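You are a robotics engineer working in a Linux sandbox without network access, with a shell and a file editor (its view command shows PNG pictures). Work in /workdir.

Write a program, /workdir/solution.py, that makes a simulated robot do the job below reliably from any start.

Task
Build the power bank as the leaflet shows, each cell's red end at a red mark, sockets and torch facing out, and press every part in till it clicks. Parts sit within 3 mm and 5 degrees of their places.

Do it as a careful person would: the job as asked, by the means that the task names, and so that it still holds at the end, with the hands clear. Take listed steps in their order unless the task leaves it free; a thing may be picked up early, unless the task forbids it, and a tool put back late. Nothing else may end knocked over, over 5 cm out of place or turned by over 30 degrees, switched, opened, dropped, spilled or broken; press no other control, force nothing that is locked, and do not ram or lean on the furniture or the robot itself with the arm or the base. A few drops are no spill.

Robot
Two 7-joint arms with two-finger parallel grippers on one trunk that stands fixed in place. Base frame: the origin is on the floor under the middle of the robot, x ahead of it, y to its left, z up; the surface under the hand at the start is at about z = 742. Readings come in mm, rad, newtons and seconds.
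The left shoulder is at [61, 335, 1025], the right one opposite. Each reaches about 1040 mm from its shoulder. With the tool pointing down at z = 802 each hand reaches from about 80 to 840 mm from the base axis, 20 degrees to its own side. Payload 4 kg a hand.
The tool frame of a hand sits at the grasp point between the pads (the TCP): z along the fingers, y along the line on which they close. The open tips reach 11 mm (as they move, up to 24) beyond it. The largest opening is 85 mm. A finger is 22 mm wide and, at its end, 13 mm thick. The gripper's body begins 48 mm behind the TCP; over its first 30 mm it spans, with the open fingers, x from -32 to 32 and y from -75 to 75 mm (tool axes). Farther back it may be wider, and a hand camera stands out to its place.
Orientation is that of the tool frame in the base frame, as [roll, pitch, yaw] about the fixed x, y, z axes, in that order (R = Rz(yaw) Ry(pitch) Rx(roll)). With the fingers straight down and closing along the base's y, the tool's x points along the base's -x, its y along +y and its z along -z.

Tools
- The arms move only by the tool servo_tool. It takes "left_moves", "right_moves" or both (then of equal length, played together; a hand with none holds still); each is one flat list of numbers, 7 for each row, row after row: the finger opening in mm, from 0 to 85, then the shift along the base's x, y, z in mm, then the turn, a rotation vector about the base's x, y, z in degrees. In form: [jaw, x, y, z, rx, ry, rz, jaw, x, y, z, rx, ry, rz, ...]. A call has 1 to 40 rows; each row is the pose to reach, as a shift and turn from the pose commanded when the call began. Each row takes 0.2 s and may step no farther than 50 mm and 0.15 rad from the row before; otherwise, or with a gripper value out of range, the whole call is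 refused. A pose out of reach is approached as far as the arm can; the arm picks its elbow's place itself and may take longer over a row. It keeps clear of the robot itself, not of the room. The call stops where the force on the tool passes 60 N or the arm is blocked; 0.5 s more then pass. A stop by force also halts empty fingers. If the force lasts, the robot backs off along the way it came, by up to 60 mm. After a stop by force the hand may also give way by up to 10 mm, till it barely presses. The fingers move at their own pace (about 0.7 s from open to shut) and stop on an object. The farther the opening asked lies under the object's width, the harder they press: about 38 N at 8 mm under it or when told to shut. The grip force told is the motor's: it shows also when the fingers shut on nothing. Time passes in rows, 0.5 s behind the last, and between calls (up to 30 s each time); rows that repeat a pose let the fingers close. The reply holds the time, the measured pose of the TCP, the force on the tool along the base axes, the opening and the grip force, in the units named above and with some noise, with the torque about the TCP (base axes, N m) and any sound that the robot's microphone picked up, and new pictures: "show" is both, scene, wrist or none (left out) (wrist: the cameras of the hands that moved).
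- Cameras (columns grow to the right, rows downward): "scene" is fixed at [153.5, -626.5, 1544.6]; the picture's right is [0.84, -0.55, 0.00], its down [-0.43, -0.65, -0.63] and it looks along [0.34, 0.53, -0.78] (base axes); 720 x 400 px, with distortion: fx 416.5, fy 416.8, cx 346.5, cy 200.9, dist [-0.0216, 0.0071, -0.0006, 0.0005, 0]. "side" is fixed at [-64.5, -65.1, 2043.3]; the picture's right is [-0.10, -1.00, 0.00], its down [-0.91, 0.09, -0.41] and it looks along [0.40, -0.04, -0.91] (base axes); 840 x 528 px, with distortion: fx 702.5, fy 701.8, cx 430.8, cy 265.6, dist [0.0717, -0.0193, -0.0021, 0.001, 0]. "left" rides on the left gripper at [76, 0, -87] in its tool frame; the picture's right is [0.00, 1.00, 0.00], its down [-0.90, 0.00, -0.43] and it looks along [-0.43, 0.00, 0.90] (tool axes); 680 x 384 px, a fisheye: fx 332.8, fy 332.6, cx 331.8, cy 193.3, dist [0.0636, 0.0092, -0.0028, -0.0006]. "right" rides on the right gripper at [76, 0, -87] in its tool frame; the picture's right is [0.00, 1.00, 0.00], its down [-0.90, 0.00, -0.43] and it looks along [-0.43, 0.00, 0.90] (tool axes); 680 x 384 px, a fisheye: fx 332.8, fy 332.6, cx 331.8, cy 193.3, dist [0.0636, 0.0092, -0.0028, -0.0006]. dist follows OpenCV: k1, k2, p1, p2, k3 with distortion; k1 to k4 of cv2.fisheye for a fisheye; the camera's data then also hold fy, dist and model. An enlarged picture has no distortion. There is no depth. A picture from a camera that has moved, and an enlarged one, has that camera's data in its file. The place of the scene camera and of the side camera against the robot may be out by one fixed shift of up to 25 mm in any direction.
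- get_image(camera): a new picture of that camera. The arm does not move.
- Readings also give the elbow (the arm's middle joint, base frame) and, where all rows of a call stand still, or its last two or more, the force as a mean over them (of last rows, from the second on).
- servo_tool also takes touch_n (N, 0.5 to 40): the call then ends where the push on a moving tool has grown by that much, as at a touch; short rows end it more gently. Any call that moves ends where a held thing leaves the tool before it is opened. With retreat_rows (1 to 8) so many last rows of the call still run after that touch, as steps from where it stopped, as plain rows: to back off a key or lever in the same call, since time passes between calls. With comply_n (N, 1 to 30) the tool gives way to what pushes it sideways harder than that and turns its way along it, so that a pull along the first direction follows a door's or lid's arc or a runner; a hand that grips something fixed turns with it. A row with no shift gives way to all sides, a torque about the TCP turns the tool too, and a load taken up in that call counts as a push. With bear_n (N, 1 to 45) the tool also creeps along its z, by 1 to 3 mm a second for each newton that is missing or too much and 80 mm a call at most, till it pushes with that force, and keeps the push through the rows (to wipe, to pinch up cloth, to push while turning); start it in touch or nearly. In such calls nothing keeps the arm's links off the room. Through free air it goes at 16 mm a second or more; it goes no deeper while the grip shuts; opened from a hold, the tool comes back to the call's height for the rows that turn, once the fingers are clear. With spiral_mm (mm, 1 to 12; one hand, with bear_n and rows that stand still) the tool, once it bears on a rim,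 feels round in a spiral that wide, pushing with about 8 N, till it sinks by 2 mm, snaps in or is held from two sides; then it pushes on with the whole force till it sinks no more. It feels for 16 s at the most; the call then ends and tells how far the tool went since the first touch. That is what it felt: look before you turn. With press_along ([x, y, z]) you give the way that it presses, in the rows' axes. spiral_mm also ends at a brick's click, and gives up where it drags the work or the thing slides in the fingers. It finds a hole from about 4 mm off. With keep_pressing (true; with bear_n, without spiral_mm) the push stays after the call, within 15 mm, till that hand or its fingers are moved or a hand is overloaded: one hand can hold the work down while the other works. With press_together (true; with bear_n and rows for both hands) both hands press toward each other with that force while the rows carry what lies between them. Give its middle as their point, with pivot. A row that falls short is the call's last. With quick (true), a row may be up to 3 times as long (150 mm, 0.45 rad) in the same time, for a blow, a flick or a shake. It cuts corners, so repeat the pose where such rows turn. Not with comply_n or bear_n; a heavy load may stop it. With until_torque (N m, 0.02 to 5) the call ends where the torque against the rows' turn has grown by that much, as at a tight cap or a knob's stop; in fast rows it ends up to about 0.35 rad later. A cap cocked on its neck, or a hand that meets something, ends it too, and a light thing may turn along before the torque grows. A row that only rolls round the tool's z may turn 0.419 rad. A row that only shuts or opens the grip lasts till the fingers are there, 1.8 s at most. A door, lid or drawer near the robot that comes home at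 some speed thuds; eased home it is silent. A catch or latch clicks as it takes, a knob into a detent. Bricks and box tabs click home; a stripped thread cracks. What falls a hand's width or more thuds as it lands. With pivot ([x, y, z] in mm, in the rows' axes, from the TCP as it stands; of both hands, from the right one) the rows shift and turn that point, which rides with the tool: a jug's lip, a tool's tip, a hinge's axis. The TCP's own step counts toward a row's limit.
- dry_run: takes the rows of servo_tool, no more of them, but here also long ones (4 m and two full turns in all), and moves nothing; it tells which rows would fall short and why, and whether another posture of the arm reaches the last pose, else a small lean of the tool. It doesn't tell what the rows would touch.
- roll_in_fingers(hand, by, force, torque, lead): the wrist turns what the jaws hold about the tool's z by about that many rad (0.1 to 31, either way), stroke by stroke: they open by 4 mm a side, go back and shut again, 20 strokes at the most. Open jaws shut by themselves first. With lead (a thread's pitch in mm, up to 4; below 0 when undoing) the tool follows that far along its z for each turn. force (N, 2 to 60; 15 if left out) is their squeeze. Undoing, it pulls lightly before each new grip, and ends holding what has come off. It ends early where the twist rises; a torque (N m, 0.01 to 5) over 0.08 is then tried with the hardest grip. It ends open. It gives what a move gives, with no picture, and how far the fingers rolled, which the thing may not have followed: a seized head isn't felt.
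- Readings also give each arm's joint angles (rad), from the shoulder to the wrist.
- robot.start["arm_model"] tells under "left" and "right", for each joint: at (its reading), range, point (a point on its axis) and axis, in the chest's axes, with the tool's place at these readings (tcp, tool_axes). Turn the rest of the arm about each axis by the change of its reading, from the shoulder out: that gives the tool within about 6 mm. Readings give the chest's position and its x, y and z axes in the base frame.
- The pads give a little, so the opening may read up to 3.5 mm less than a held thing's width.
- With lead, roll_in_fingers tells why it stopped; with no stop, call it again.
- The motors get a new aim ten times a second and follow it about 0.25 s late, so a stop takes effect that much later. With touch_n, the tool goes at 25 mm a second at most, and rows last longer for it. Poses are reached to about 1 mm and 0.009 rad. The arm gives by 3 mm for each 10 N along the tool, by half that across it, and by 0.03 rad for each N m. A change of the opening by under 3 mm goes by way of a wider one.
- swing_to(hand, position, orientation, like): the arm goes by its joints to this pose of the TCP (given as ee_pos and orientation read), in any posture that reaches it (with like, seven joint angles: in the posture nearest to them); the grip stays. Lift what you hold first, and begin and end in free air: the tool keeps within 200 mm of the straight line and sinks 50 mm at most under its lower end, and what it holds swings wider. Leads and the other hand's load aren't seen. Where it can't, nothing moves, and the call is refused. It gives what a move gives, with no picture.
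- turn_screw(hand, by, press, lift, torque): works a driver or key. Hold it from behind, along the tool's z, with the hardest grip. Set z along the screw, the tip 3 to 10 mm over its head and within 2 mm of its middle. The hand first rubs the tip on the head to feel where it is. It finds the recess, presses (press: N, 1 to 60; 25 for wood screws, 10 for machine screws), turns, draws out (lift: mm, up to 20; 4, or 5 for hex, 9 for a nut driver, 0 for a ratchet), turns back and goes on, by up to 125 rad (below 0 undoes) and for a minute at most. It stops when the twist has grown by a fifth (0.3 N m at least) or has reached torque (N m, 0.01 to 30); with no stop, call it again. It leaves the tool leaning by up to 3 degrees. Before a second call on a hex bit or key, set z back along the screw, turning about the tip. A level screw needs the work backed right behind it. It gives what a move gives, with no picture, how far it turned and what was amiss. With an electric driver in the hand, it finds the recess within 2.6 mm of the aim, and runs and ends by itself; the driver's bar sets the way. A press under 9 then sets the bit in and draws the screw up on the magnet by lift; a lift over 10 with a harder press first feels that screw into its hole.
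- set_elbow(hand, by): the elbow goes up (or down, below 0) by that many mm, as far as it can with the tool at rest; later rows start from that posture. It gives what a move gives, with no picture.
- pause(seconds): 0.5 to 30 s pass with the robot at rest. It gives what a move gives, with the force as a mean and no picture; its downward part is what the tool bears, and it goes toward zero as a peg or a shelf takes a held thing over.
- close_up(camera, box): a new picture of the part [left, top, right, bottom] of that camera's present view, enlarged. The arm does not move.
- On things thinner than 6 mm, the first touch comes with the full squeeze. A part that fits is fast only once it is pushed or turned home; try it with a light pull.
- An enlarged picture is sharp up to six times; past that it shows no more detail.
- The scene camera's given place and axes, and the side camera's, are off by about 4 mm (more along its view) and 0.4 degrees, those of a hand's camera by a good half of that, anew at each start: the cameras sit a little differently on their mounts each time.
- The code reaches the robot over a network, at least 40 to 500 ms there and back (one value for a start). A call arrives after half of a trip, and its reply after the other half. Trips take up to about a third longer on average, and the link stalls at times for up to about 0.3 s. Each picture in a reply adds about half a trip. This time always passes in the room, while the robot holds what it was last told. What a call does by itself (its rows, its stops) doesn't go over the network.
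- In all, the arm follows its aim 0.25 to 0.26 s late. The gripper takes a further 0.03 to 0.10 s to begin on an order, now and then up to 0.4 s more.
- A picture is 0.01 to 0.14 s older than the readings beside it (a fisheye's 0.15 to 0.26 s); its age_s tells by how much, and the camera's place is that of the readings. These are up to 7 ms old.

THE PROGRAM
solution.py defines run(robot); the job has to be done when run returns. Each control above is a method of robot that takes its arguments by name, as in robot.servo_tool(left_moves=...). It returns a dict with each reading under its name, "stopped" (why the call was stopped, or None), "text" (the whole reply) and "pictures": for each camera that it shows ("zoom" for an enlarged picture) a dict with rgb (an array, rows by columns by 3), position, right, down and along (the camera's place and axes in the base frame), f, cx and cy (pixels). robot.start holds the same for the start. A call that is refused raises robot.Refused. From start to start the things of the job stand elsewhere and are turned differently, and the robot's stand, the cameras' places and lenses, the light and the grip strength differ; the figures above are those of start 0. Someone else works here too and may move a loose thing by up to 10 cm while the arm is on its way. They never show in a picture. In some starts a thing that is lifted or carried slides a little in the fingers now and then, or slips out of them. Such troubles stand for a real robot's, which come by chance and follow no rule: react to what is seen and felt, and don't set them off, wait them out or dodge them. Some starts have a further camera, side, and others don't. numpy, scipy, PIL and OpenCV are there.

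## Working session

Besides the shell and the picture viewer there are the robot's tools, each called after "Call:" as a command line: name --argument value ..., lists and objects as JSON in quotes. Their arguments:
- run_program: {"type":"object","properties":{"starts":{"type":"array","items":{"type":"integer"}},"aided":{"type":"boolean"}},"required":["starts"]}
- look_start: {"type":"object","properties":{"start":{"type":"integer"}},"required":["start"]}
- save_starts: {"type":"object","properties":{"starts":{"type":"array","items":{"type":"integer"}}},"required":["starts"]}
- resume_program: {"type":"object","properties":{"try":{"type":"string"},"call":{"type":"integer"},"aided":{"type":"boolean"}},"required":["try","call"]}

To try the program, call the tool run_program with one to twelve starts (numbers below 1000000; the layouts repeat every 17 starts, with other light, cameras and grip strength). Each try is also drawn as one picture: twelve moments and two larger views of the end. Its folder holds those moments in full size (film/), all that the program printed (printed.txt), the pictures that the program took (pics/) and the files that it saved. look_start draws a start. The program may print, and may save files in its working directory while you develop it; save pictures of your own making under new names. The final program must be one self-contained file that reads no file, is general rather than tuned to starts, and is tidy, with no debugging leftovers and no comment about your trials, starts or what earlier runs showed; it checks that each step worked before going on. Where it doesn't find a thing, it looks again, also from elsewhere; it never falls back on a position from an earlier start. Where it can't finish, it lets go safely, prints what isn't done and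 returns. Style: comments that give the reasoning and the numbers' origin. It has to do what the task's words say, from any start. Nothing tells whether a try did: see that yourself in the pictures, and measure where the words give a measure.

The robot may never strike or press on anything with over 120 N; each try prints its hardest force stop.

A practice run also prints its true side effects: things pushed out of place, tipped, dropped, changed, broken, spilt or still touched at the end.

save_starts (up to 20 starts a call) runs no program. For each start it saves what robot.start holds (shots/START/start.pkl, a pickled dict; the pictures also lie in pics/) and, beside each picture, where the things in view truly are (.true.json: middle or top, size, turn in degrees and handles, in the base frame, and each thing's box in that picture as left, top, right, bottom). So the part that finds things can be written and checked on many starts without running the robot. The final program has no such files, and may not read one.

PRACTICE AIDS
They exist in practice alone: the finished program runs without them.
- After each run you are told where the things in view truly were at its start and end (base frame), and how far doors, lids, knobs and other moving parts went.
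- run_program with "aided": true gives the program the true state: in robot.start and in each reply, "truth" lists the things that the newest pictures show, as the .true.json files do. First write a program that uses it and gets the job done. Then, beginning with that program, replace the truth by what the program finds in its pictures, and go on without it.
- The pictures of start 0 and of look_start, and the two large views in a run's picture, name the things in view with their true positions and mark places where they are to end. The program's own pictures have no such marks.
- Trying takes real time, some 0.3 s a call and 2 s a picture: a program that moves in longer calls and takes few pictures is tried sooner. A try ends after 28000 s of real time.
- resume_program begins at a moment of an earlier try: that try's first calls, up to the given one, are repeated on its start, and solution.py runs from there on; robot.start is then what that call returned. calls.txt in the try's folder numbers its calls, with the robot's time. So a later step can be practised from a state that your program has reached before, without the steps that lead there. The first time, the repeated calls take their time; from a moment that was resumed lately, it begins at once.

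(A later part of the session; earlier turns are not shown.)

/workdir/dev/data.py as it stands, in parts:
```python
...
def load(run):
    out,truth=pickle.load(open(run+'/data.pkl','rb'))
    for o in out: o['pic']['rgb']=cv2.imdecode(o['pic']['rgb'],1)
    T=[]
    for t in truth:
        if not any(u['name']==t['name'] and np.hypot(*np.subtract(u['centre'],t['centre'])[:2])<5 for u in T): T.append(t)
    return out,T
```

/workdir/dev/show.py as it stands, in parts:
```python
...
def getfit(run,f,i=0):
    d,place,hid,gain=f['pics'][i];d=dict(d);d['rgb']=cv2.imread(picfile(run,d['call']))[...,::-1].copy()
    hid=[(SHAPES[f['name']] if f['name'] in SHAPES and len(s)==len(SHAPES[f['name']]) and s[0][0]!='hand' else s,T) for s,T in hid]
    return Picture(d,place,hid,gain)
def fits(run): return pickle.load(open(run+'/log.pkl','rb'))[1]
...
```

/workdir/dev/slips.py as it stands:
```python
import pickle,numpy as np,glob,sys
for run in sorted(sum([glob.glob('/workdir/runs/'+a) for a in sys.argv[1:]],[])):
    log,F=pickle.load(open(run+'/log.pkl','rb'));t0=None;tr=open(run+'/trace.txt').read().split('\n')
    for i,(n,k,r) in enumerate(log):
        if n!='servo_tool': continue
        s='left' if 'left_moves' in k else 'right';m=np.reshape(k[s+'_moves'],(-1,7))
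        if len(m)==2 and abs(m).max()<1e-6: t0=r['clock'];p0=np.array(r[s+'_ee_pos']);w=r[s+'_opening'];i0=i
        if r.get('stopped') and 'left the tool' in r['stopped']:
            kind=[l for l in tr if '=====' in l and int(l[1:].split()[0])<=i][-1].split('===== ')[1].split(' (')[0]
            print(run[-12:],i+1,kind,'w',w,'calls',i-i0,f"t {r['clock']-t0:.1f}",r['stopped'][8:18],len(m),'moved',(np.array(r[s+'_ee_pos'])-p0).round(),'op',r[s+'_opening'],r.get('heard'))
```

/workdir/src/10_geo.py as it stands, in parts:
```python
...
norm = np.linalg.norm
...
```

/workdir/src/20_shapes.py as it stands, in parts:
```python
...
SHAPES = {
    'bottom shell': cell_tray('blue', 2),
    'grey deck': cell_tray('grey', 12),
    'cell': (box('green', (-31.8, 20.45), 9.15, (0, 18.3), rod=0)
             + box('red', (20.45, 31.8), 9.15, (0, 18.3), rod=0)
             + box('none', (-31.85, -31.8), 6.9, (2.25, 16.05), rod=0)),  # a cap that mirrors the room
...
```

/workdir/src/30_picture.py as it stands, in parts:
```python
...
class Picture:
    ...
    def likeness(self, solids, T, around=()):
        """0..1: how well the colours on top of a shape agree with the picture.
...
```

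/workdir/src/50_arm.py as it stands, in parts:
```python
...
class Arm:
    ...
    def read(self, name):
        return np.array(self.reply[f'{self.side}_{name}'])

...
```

View /workdir/tmp/a.png

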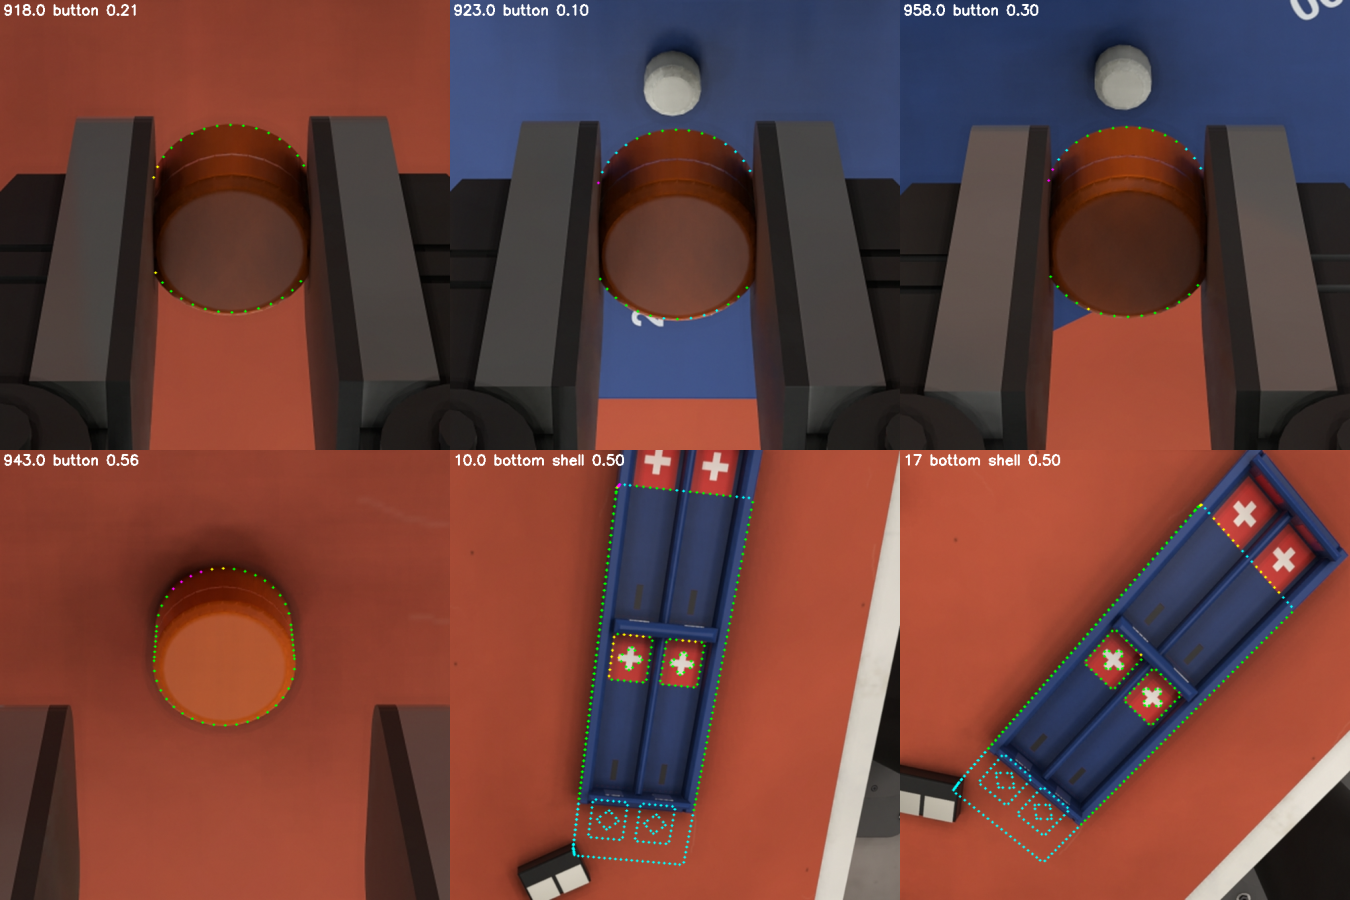

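```bash
cd /workdir && grep -n "DROP white" runs/019_start143/trace.txt; awk '/DROP white/{f=1} f' runs/019_start143/trace.txt | cut -c1-170 | head -50; echo; awk '/DROP socket/{f=1} f' runs/019_start152/trace.txt | cut -c1-170 | head -24
```

```text
480:[538 1081] DROP white deck row 5 at [323. -63. 818.]
[538 1081] DROP white deck row 5 at [323. -63. 818.]
[540 1087] TROUBLE in go the part slipped out of the fingers
[540 1087] recover
[546 1094]    fit stack m0.75 [313.22 -58.34 740.95] y-92.8 t0.0 d [0.01 0.07 0.05] [-0.    0.01  0.02] pic [546]
[548 1098]   scan - ['torch'] + []
[551 1126]    tidy 1 [ 24.  38. -53.  92.  32.  67.  63.] [ 44.  29. -19.  93.  10.  60.  81.] [ 293.  234. 1362.]
[553 1127]    fit stack m0.92 [312.97 -58.9  741.14] y-92.8 t0.0 d [ 0.58 -0.22  0.24] [-0.01 -0.02  0.02] pic [553]
[555 1131]   scan - [] + []
[559 1156]    fit stack m0.80 [313.23 -58.81 740.87] y-92.8 t0.0 d [-0.11  0.26 -0.03] [ 0.   -0.01 -0.05] pic [559]
[563 1171]    fit white deck m0.01 [ 344.22 -105.19  740.93] y-16.9 t0.0 d [ 2.87 -2.85  0.03] [ 0.   -0.   -4.94] pic [563]
[563 1171]    fit white deck m0.00 [ 335.55 -106.77  746.78] y-6.4 t9.7 d [-5.28 -6.2   5.88] [ 0.29 -9.65  5.56] pic [563]
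[563 1171]    fit white deck m0.01 [ 342.82 -100.91  741.22] y-5.6 t15.4 d [4.8  1.05 1.39] [-0.29 -2.63  6.14] pic [563]
[563 1171]    fit white deck m0.03 [338.95 -85.08 788.14] y-8.1 t28.5 d [ 4.07 15.73 47.41] [ 6.43 -9.98  4.07] pic [563]
[563 1171]    fit white deck m0.00 [344.97 -96.64 726.88] y-6.1 t16.4 d [  1.83  -3.3  -14.57] [-3.4  -6.48  8.  ] pic [563]
[563 1171]    fit white deck m0.00 [ 342.13 -108.34  735.27] y-6.6 t22.7 d [ 1.49  0.   -6.47] [ -2.05 -11.16   1.82] pic [563]
[563 1171]    fit white deck m0.01 [ 343.87 -101.18  740.75] y167.3 t0.0 d [-1.69 -1.01 -0.15] [-0.   -0.02 -0.69] pic [563]
[563 1171]    fit white deck m0.00 [ 341.14 -100.86  745.18] y173.5 t9.8 d [ 1.04 -0.75  4.28] [-0.12  9.77  5.48] pic [563]
[563 1171]    fit white deck m0.00 [ 341.16 -105.99  742.63] y173.6 t9.9 d [3.73 4.26 2.52] [ 0.18 -8.15  5.59] pic [563]
[563 1171]    fit white deck m0.00 [342.05 -99.   743.36] y174.0 t12.4 d [-3.11 -2.76  2.66] [0.44 5.62 5.83] pic [563]
[563 1171]    fit white deck m0.00 [ 344.8  -109.5   728.56] y168.6 t46.2 d [ -4.34  -1.58 -13.36] [  0.09 -41.1   13.86] pic [563]
[563 1171]    fit white deck m0.00 [341.57 -98.29 744.84] y173.6 t20.3 d [ 1.15 -0.08  3.58] [-0.28  7.77  8.36] pic [563]
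[563 1171]   scan - [] + []
[563 1171] ===== white deck (0, 0, 34) try 1 fast 9 9
[563 1171] pick
[563 1171] find
[566 1186]    tidy 2 [  62.   30.   41.   84.  -20.   73. -109.] [  52.   28.   24.   84.  -12.   71. -117.] [ 170.  145. 1387.]
[569 1189]   scan - [] + []
[572 1195]   scan - [] + []
[575 1200]   scan - [] + []
[578 1204]   scan - [] + []
[582 1213]   scan - [] + []
[586 1220]   scan - [] + []
[589 1226]   scan - [] + []
[593 1233]   scan - [] + []
[597 1243]   scan - [] + []
[602 1269]    fit white deck m0.03 [346.04 -58.35 741.33] y-6.5 t0.2 d [  4.31 -10.47   0.43] [0.06 0.19 5.52] pic [602]
[602 1269]    fit white deck m0.01 [345.22 -53.51 745.93] y-6.4 t1.9 d [ 2.5  -5.91  5.03] [1.9  0.1  5.61] pic [602]
[602 1269]    fit white deck m0.00 [347.74 -47.45 737.47] y-18.6 t11.1 d [ 8.9   0.54 -1.22] [-0.44 -7.02 -6.57] pic [602]
[602 1269]    fit white deck m0.01 [349.74 -48.64 740.55] y-6.5 t21.9 d [ 1.13 -0.21 -1.67] [ 0.9  -3.88  5.18] pic [602]
[602 1269]    fit white deck m0.02 [346.57 -47.04 744.7 ] y-3.6 t19.0 d [ 2.48 -2.52  3.91] [ 1.03 -0.23  8.94] pic [602]
[602 1269]    fit white deck m0.02 [347.37 -65.7  740.81] y-17.0 t26.8 d [  7.14 -12.18  -4.6 ] [-5.66 12.78 -0.41] pic [602]
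[602 1269]    fit white deck m0.03 [346.06 -58.35 741.29] y173.5 t0.2 d [-4.33 10.47  0.39] [-0.05 -0.19  5.47] pic [602]
[602 1269]    fit white deck m0.03 [348.56 -62.81 727.23] y176.4 t18.3 d [ -7.7   14.31 -13.67] [-18.2    1.79   8.8 ] pic [602]
[602 1269]    fit white deck m0.02 [346.01 -55.47 742.97] y174.2 t3.9 d [0.17 7.66 1.72] [ -4.87 -17.64   5.57] pic [602]
[602 1269]    fit white deck m0.00 [342.46 -47.63 744.51] y173.3 t7.2 d [-1.91  0.73  3.48] [ 1.47 10.85  5.14] pic [602]
[602 1269]    fit white deck m0.02 [344.79 -54.87 749.21] y170.1 t11.7 d [-2.36  5.16  6.16] [-6.78 -3.09  2.99] pic [602]
[602 1269]    fit white deck m0.03 [346.89 -48.68 742.31] y176.5 t20.0 d [-3.14  4.68  2.45] [-2.02  0.22  9.08] pic [602]
[602 1269]   scan - [] + []
[605 1280]   scan - [] + []
[608 1286]   scan - [] + []

[1041 2717] DROP socket block row 6 at [433. -30. 837.]
[1043 2724] TROUBLE in go the part slipped out of the fingers
[1043 2724] recover
[1048 2731]    fit stack m0.84 [484.61 -18.21 740.83] y6.1 t0.0 d [ 0.27  0.18 -0.67] [-0.04  0.01  0.24] pic [1048]
[1052 2739]    fit socket block m0.06 [662.07 -17.83 791.47] y-79.5 t0.0 d [-0.49  0.15 -0.03] [-0.03  0.01  0.52] pic [1052]
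[1052 2739]    fit socket block m0.07 [653.85 -21.82 790.41] y-74.3 t5.4 d [ 2.01 -8.63 -1.09] [ 0.05 -5.39  5.68] pic [1052]
[1052 2739]    fit socket block m0.06 [654.62 -17.83 790.68] y-67.3 t24.1 d [ 1.92 -7.18 -0.57] [19.54 -6.89 14.07] pic [1052]
[1052 2739]    fit socket block m0.19 [663.75 -20.49 792.52] y-77.3 t24.3 d [-0.81  1.35  0.54] [-8.08 -4.83  2.17] pic [1052]
[1052 2739]    fit socket block m0.12 [664.84 -17.93 791.81] y-77.0 t8.8 d [ 0.09 -0.6  -0.2 ] [-16.79  -8.18   4.41] pic [1052]
[1052 2739]    fit socket block m0.15 [660.94 -17.06 795.27] y-83.7 t18.3 d [-1.44  1.43  4.02] [ 3.13 -9.83 -6.71] pic [1052]
[1052 2739]    fit socket block m0.05 [664.48 -21.03 791.65] y110.4 t0.0 d [-3.07 -1.98  0.15] [ 0.03  0.   10.39] pic [1052]
[1052 2739]    fit socket block m0.07 [661.13 -25.82 789.56] y102.4 t17.6 d [-7.21  2.15 -1.94] [14.73  9.63  1.18] pic [1052]
[1052 2739]    fit socket block m0.05 [661.39 -25.93 791.87] y107.0 t18.9 d [-3.76  1.92 -1.17] [ 6.46 -0.56  6.78] pic [1052]
[1052 2739]    fit socket block m0.05 [662.95 -18.41 793.49] y70.4 t25.3 d [-3.04 -0.92  2.28] [  2.33  -7.05 -27.18] pic [1052]
[1052 2739]    fit socket block m0.05 [660.66 -21.69 793.66] y93.0 t30.2 d [-3.07 -0.95  1.85] [11.57  4.83 -9.78] pic [1052]
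[1052 2739]    fit socket block m0.15 [654.8  -25.93 794.36] y94.8 t35.7 d [-6.22 10.48  6.01] [-17.68   0.41  -5.59] pic [1052]
[1054 2742]    fit socket block m0.10 [685.14 -24.57 771.58] y-81.5 t0.0 d [0.42 1.08 0.08] [ 0.02 -0.02 -1.51] pic [1054]
[1054 2742]    fit socket block m0.12 [686.4  -23.1  773.47] y-83.2 t5.2 d [-0.81  2.58  1.97] [-4.43 -2.68 -3.33] pic [1054]
[1054 2742]    fit socket block m0.09 [685.27 -20.82 775.62] y-81.5 t6.7 d [-1.    1.86  3.67] [  1.61 -11.42  -1.37] pic [1054]
[1054 2742]    fit socket block m0.13 [686.8  -25.29 773.81] y-81.3 t17.1 d [-1.38  2.59  2.07] [-4.67  1.47 -1.15] pic [1054]
[1054 2742]    fit socket block m0.13 [688.84 -22.86 772.53] y-70.7 t14.4 d [-0.61  1.67 -0.18] [-3.77 -1.15  9.95] pic [1054]
[1054 2742]    fit socket block m0.14 [683.35 -23.23 776.35] y-83.3 t12.4 d [-1.21  1.45  5.16] [ 9.69 -8.48 -5.32] pic [1054]
[1054 2742]    fit socket block m0.05 [686.25 -28.11 771.68] y110.1 t0.0 d [-4.1  -1.56  0.18] [ 0.03 -0.   10.08] pic [1054]
[1054 2742]    fit socket block m0.00 [686.55 -25.09 774.01] y100.6 t11.9 d [-1.18 -2.38  2.51] [11.86 -1.39  0.77] pic [1054]
```

```bash
cd /workdir && python3 dev/show.py 019_start143 548 555 019_start152 1050 1048
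```

```text
(no output)
```

View /workdir/tmp/a.png

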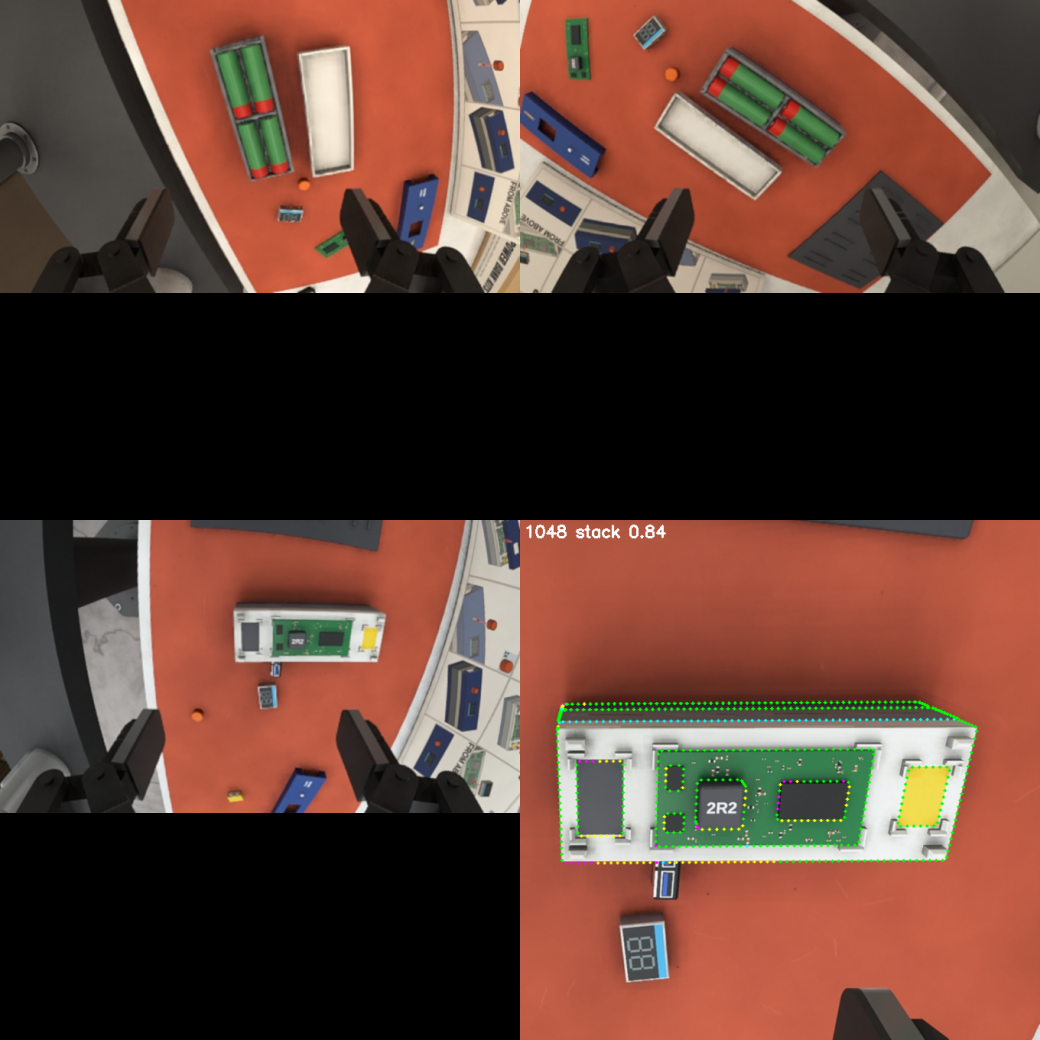

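```bash
cd /workdir && python3 dev/slips.py '01[3-9]*' 2>&1 | cut -c1-170 | awk '{print}' | grep -v "^$" | head -70; echo; grep -h -B6 "slipped" runs/019*/trace.txt | grep -c DROP
```

```text
Traceback (most recent call last):
  File "/workdir/dev/slips.py", line 3, in <module>
    log,F=pickle.load(open(run+'/log.pkl','rb'));t0=None;tr=open(run+'/trace.txt').read().split('\n')
    ^^^^^
ValueError: too many values to unpack (expected 2)

36
```

```bash
cd /workdir && cat > dev/slips2.py <<'E'
import sys,re;sys.path[:0]=['/workdir/dev']
import pickle,numpy as np,glob
for run in sorted(sum([glob.glob('/workdir/runs/'+a) for a in sys.argv[1:]],[])):
    log,F=pickle.load(open(run+'/log.pkl','rb'));tr=open(run+'/trace.txt').read().split('\n')
    for j,l in enumerate(tr):
        if 'TROUBLE' in l and 'slipped' in l and not [m for m in tr[max(0,j-5):j] if 'DROP' in m]:
            i=int(l[1:].split()[0]);kind=[l for l in tr[:j] if '=====' in l][-1].split('===== ')[1].split(' (')[0]
            phase=[m for m in tr[:j] if m.split('] ')[-1] in('pick','carry','place','set_aside')][-1].split('] ')[-1]
            g=[m for m in tr[:j] if 'grip 0' in m][-1];g,t=map(int,g[1:].split(']')[0].split())
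            n,k,r=log[i-1];s='left' if 'left_moves' in k else 'right'
            P=np.array([x[2][s+'_ee_pos'] for x in log[g-1:i] if s+'_ee_pos' in x[2]])
            print(run[-12:],f'{kind:13}{phase:7} calls {i-g} t {r["clock"]-t:.0f} rise {P[-1,2]-P[0,2]:.0f} dist {np.linalg.norm(P[-1,:2]-P[0,:2]):.0f}',(r.get('stopped') or '')[8:18],len(k[s+'_moves'])//7)
E
python3 dev/slips2.py '01[6-9]*'
```

```text
016_start105 cell         carry   calls 2 t 6 rise 63 dist 76 in row 17  40
016_start105 cell         carry   calls 2 t 6 rise 63 dist 180 in row 21  31
016_start105 cell         carry   calls 2 t 5 rise 70 dist 317 in row 15  19
017_start120 board        carry   calls 2 t 7 rise 86 dist 122 in row 20  31
017_start123 board        carry   calls 2 t 9 rise 91 dist 142 in row 31  40
017_start127 board        carry   calls 10 t 23 rise 93 dist 144 in row 1 ( 12
017_start128 cell         carry   calls 2 t 3 rise 43 dist 142 in row 9 ( 11
017_start128 cell         carry   calls 2 t 5 rise 63 dist 165 in row 16  28
017_start128 board        carry   calls 2 t 4 rise 77 dist 52 in row 8 ( 20
017_start131 board        place   calls 20 t 28 rise 54 dist 369  3
017_start132 cell         carry   calls 50 t 105 rise 184 dist 160 in row 11  39
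018_start105 display      pick    calls 2 t 8 rise 39 dist 49 in row 27  40
018_start128 cell         pick    calls 2 t 5 rise 40 dist 140 in row 15  24
018_start133 board        pick    calls 2 t 6 rise 40 dist 173 in row 16  19
018_start135 button       pick    calls 2 t 5 rise 40 dist 153 in row 15  21
018_start139 board        pick    calls 2 t 4 rise 39 dist 46 in row 9 ( 21
018_start139 button       pick    calls 2 t 11 rise 39 dist 166  40
019_start144 cell         pick    calls 1 t 1 rise 15 dist 1  4
019_start144 cell         carry   calls 2 t 10 rise 34 dist 219 in row 40  40
019_start144 cell         carry   calls 2 t 9 rise 39 dist 242 in row 29  40
019_start145 cell         carry   calls 2 t 6 rise 34 dist 90 in row 20  40
019_start146 cell         pick    calls 1 t 1 rise 16 dist 2  4
019_start146 cell         carry   calls 2 t 6 rise 34 dist 43 in row 16  40
019_start147 cell         carry   calls 2 t 5 rise 38 dist 9 in row 9 ( 12
019_start148 cell         carry   calls 2 t 5 rise 36 dist 22 in row 15  40
019_start151 cell         carry   calls 2 t 8 rise 33 dist 275 in row 26  28
```

```bash
cd /workdir && cp -r src dev/old/src019 && cat > tmp/t1.py <<'E'
import sys;sys.path[:0]=['/workdir/dev']
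from show import *
import collections
res=collections.defaultdict(list)
for run in sorted(glob.glob('/workdir/runs/019*')):
    F=fits(run);seen=set()
    for f in F:
        if len(f['pics'][0][2])==2 and f['name'] in SHAPES and f['name']!='bottom shell' and f['pics'][0][0]['call'] not in seen and f['spread'][0]!=6:
            seen.add(f['pics'][0][0]['call'])
            if f['name']=='cell' and len(res['cell'])>40: continue
            p=getfit(run,f);l=p.likeness(SHAPES[f['name']],f['T']);res[f['name']].append((f['m']/l,l))
for k,v in res.items():
    v=np.array(v);print(k,len(v),'edge',np.sort(v[:,0])[:8],np.median(v[:,0]).round(2),'like',np.sort(v[:,1])[:5])
run='/workdir/runs/019_start151';F=fits(run)
for c in (918,923,958):
    f=[f for f in F if f['pics'][0][0]['call']==c][0];p=getfit(run,f);im=p.rgb
    print(c,p.gain,[ (im[y,345]*p.gain).round().tolist() for y in (200,215,250,275,330,400,460)],im[100,100]*p.gain)
E
python3 tmp/t1.py
```

```text
cell 41 edge [0.75 0.76 0.85 0.85 0.86 0.87 0.88 0.89] 0.93 like [0.89 0.92 0.92 0.92 0.92]
grey deck 11 edge [0.94 0.95 0.95 0.96 0.96 0.97 0.98 0.98] 0.97 like [0.95 0.95 0.95 0.95 0.96]
white deck 7 edge [0.98 0.99 0.99 0.99 0.99 0.99 0.99] 0.99 like [0.93 0.96 0.96 0.96 0.96]
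board 14 edge [0.85 0.85 0.88 0.89 0.9  0.93 0.93 0.95] 0.94 like [0.88 0.91 0.93 0.93 0.95]
socket block 10 edge [0.19 0.96 0.96 0.96 0.98 0.98 0.98 0.98] 0.98 like [0.69 0.9  0.92 0.93 0.95]
torch 8 edge [0.54 0.6  0.67 0.71 0.72 0.73 0.75 0.76] 0.71 like [0.57 0.69 0.77 0.82 0.83]
display 9 edge [0.76 0.84 0.84 0.85 0.85 0.85 0.9  0.9 ] 0.85 like [0.98 0.98 0.99 0.99 0.99]
top shell 4 edge [0.86 0.86 0.86 0.99] 0.86 like [0.98 0.98 0.99 0.99]
button 16 edge [0.51 0.53 0.64 0.67 0.69 0.74 0.82 0.84] 0.85 like [0.18 0.19 0.21 0.22 0.3 ]
918 1.2055608 [[132.0, 51.0, 16.0], [135.0, 50.0, 16.0], [134.0, 51.0, 14.0], [110.0, 45.0, 14.0], [111.0, 66.0, 51.0], [118.0, 71.0, 56.0], [127.0, 75.0, 57.0]] [157.27  70.94  52.8 ]
923 0.9087074 [[102.0, 41.0, 15.0], [102.0, 42.0, 16.0], [98.0, 40.0, 13.0], [85.0, 36.0, 10.0], [94.0, 57.0, 46.0], [98.0, 61.0, 49.0], [108.0, 64.0, 50.0]] [ 59.51  73.9  113.76]
958 1.0137743 [[141.0, 57.0, 16.0], [141.0, 57.0, 17.0], [142.0, 56.0, 17.0], [131.0, 62.0, 33.0], [77.0, 39.0, 24.0], [75.0, 41.0, 30.0], [87.0, 46.0, 31.0]] [42.22 58.99 99.12]
```

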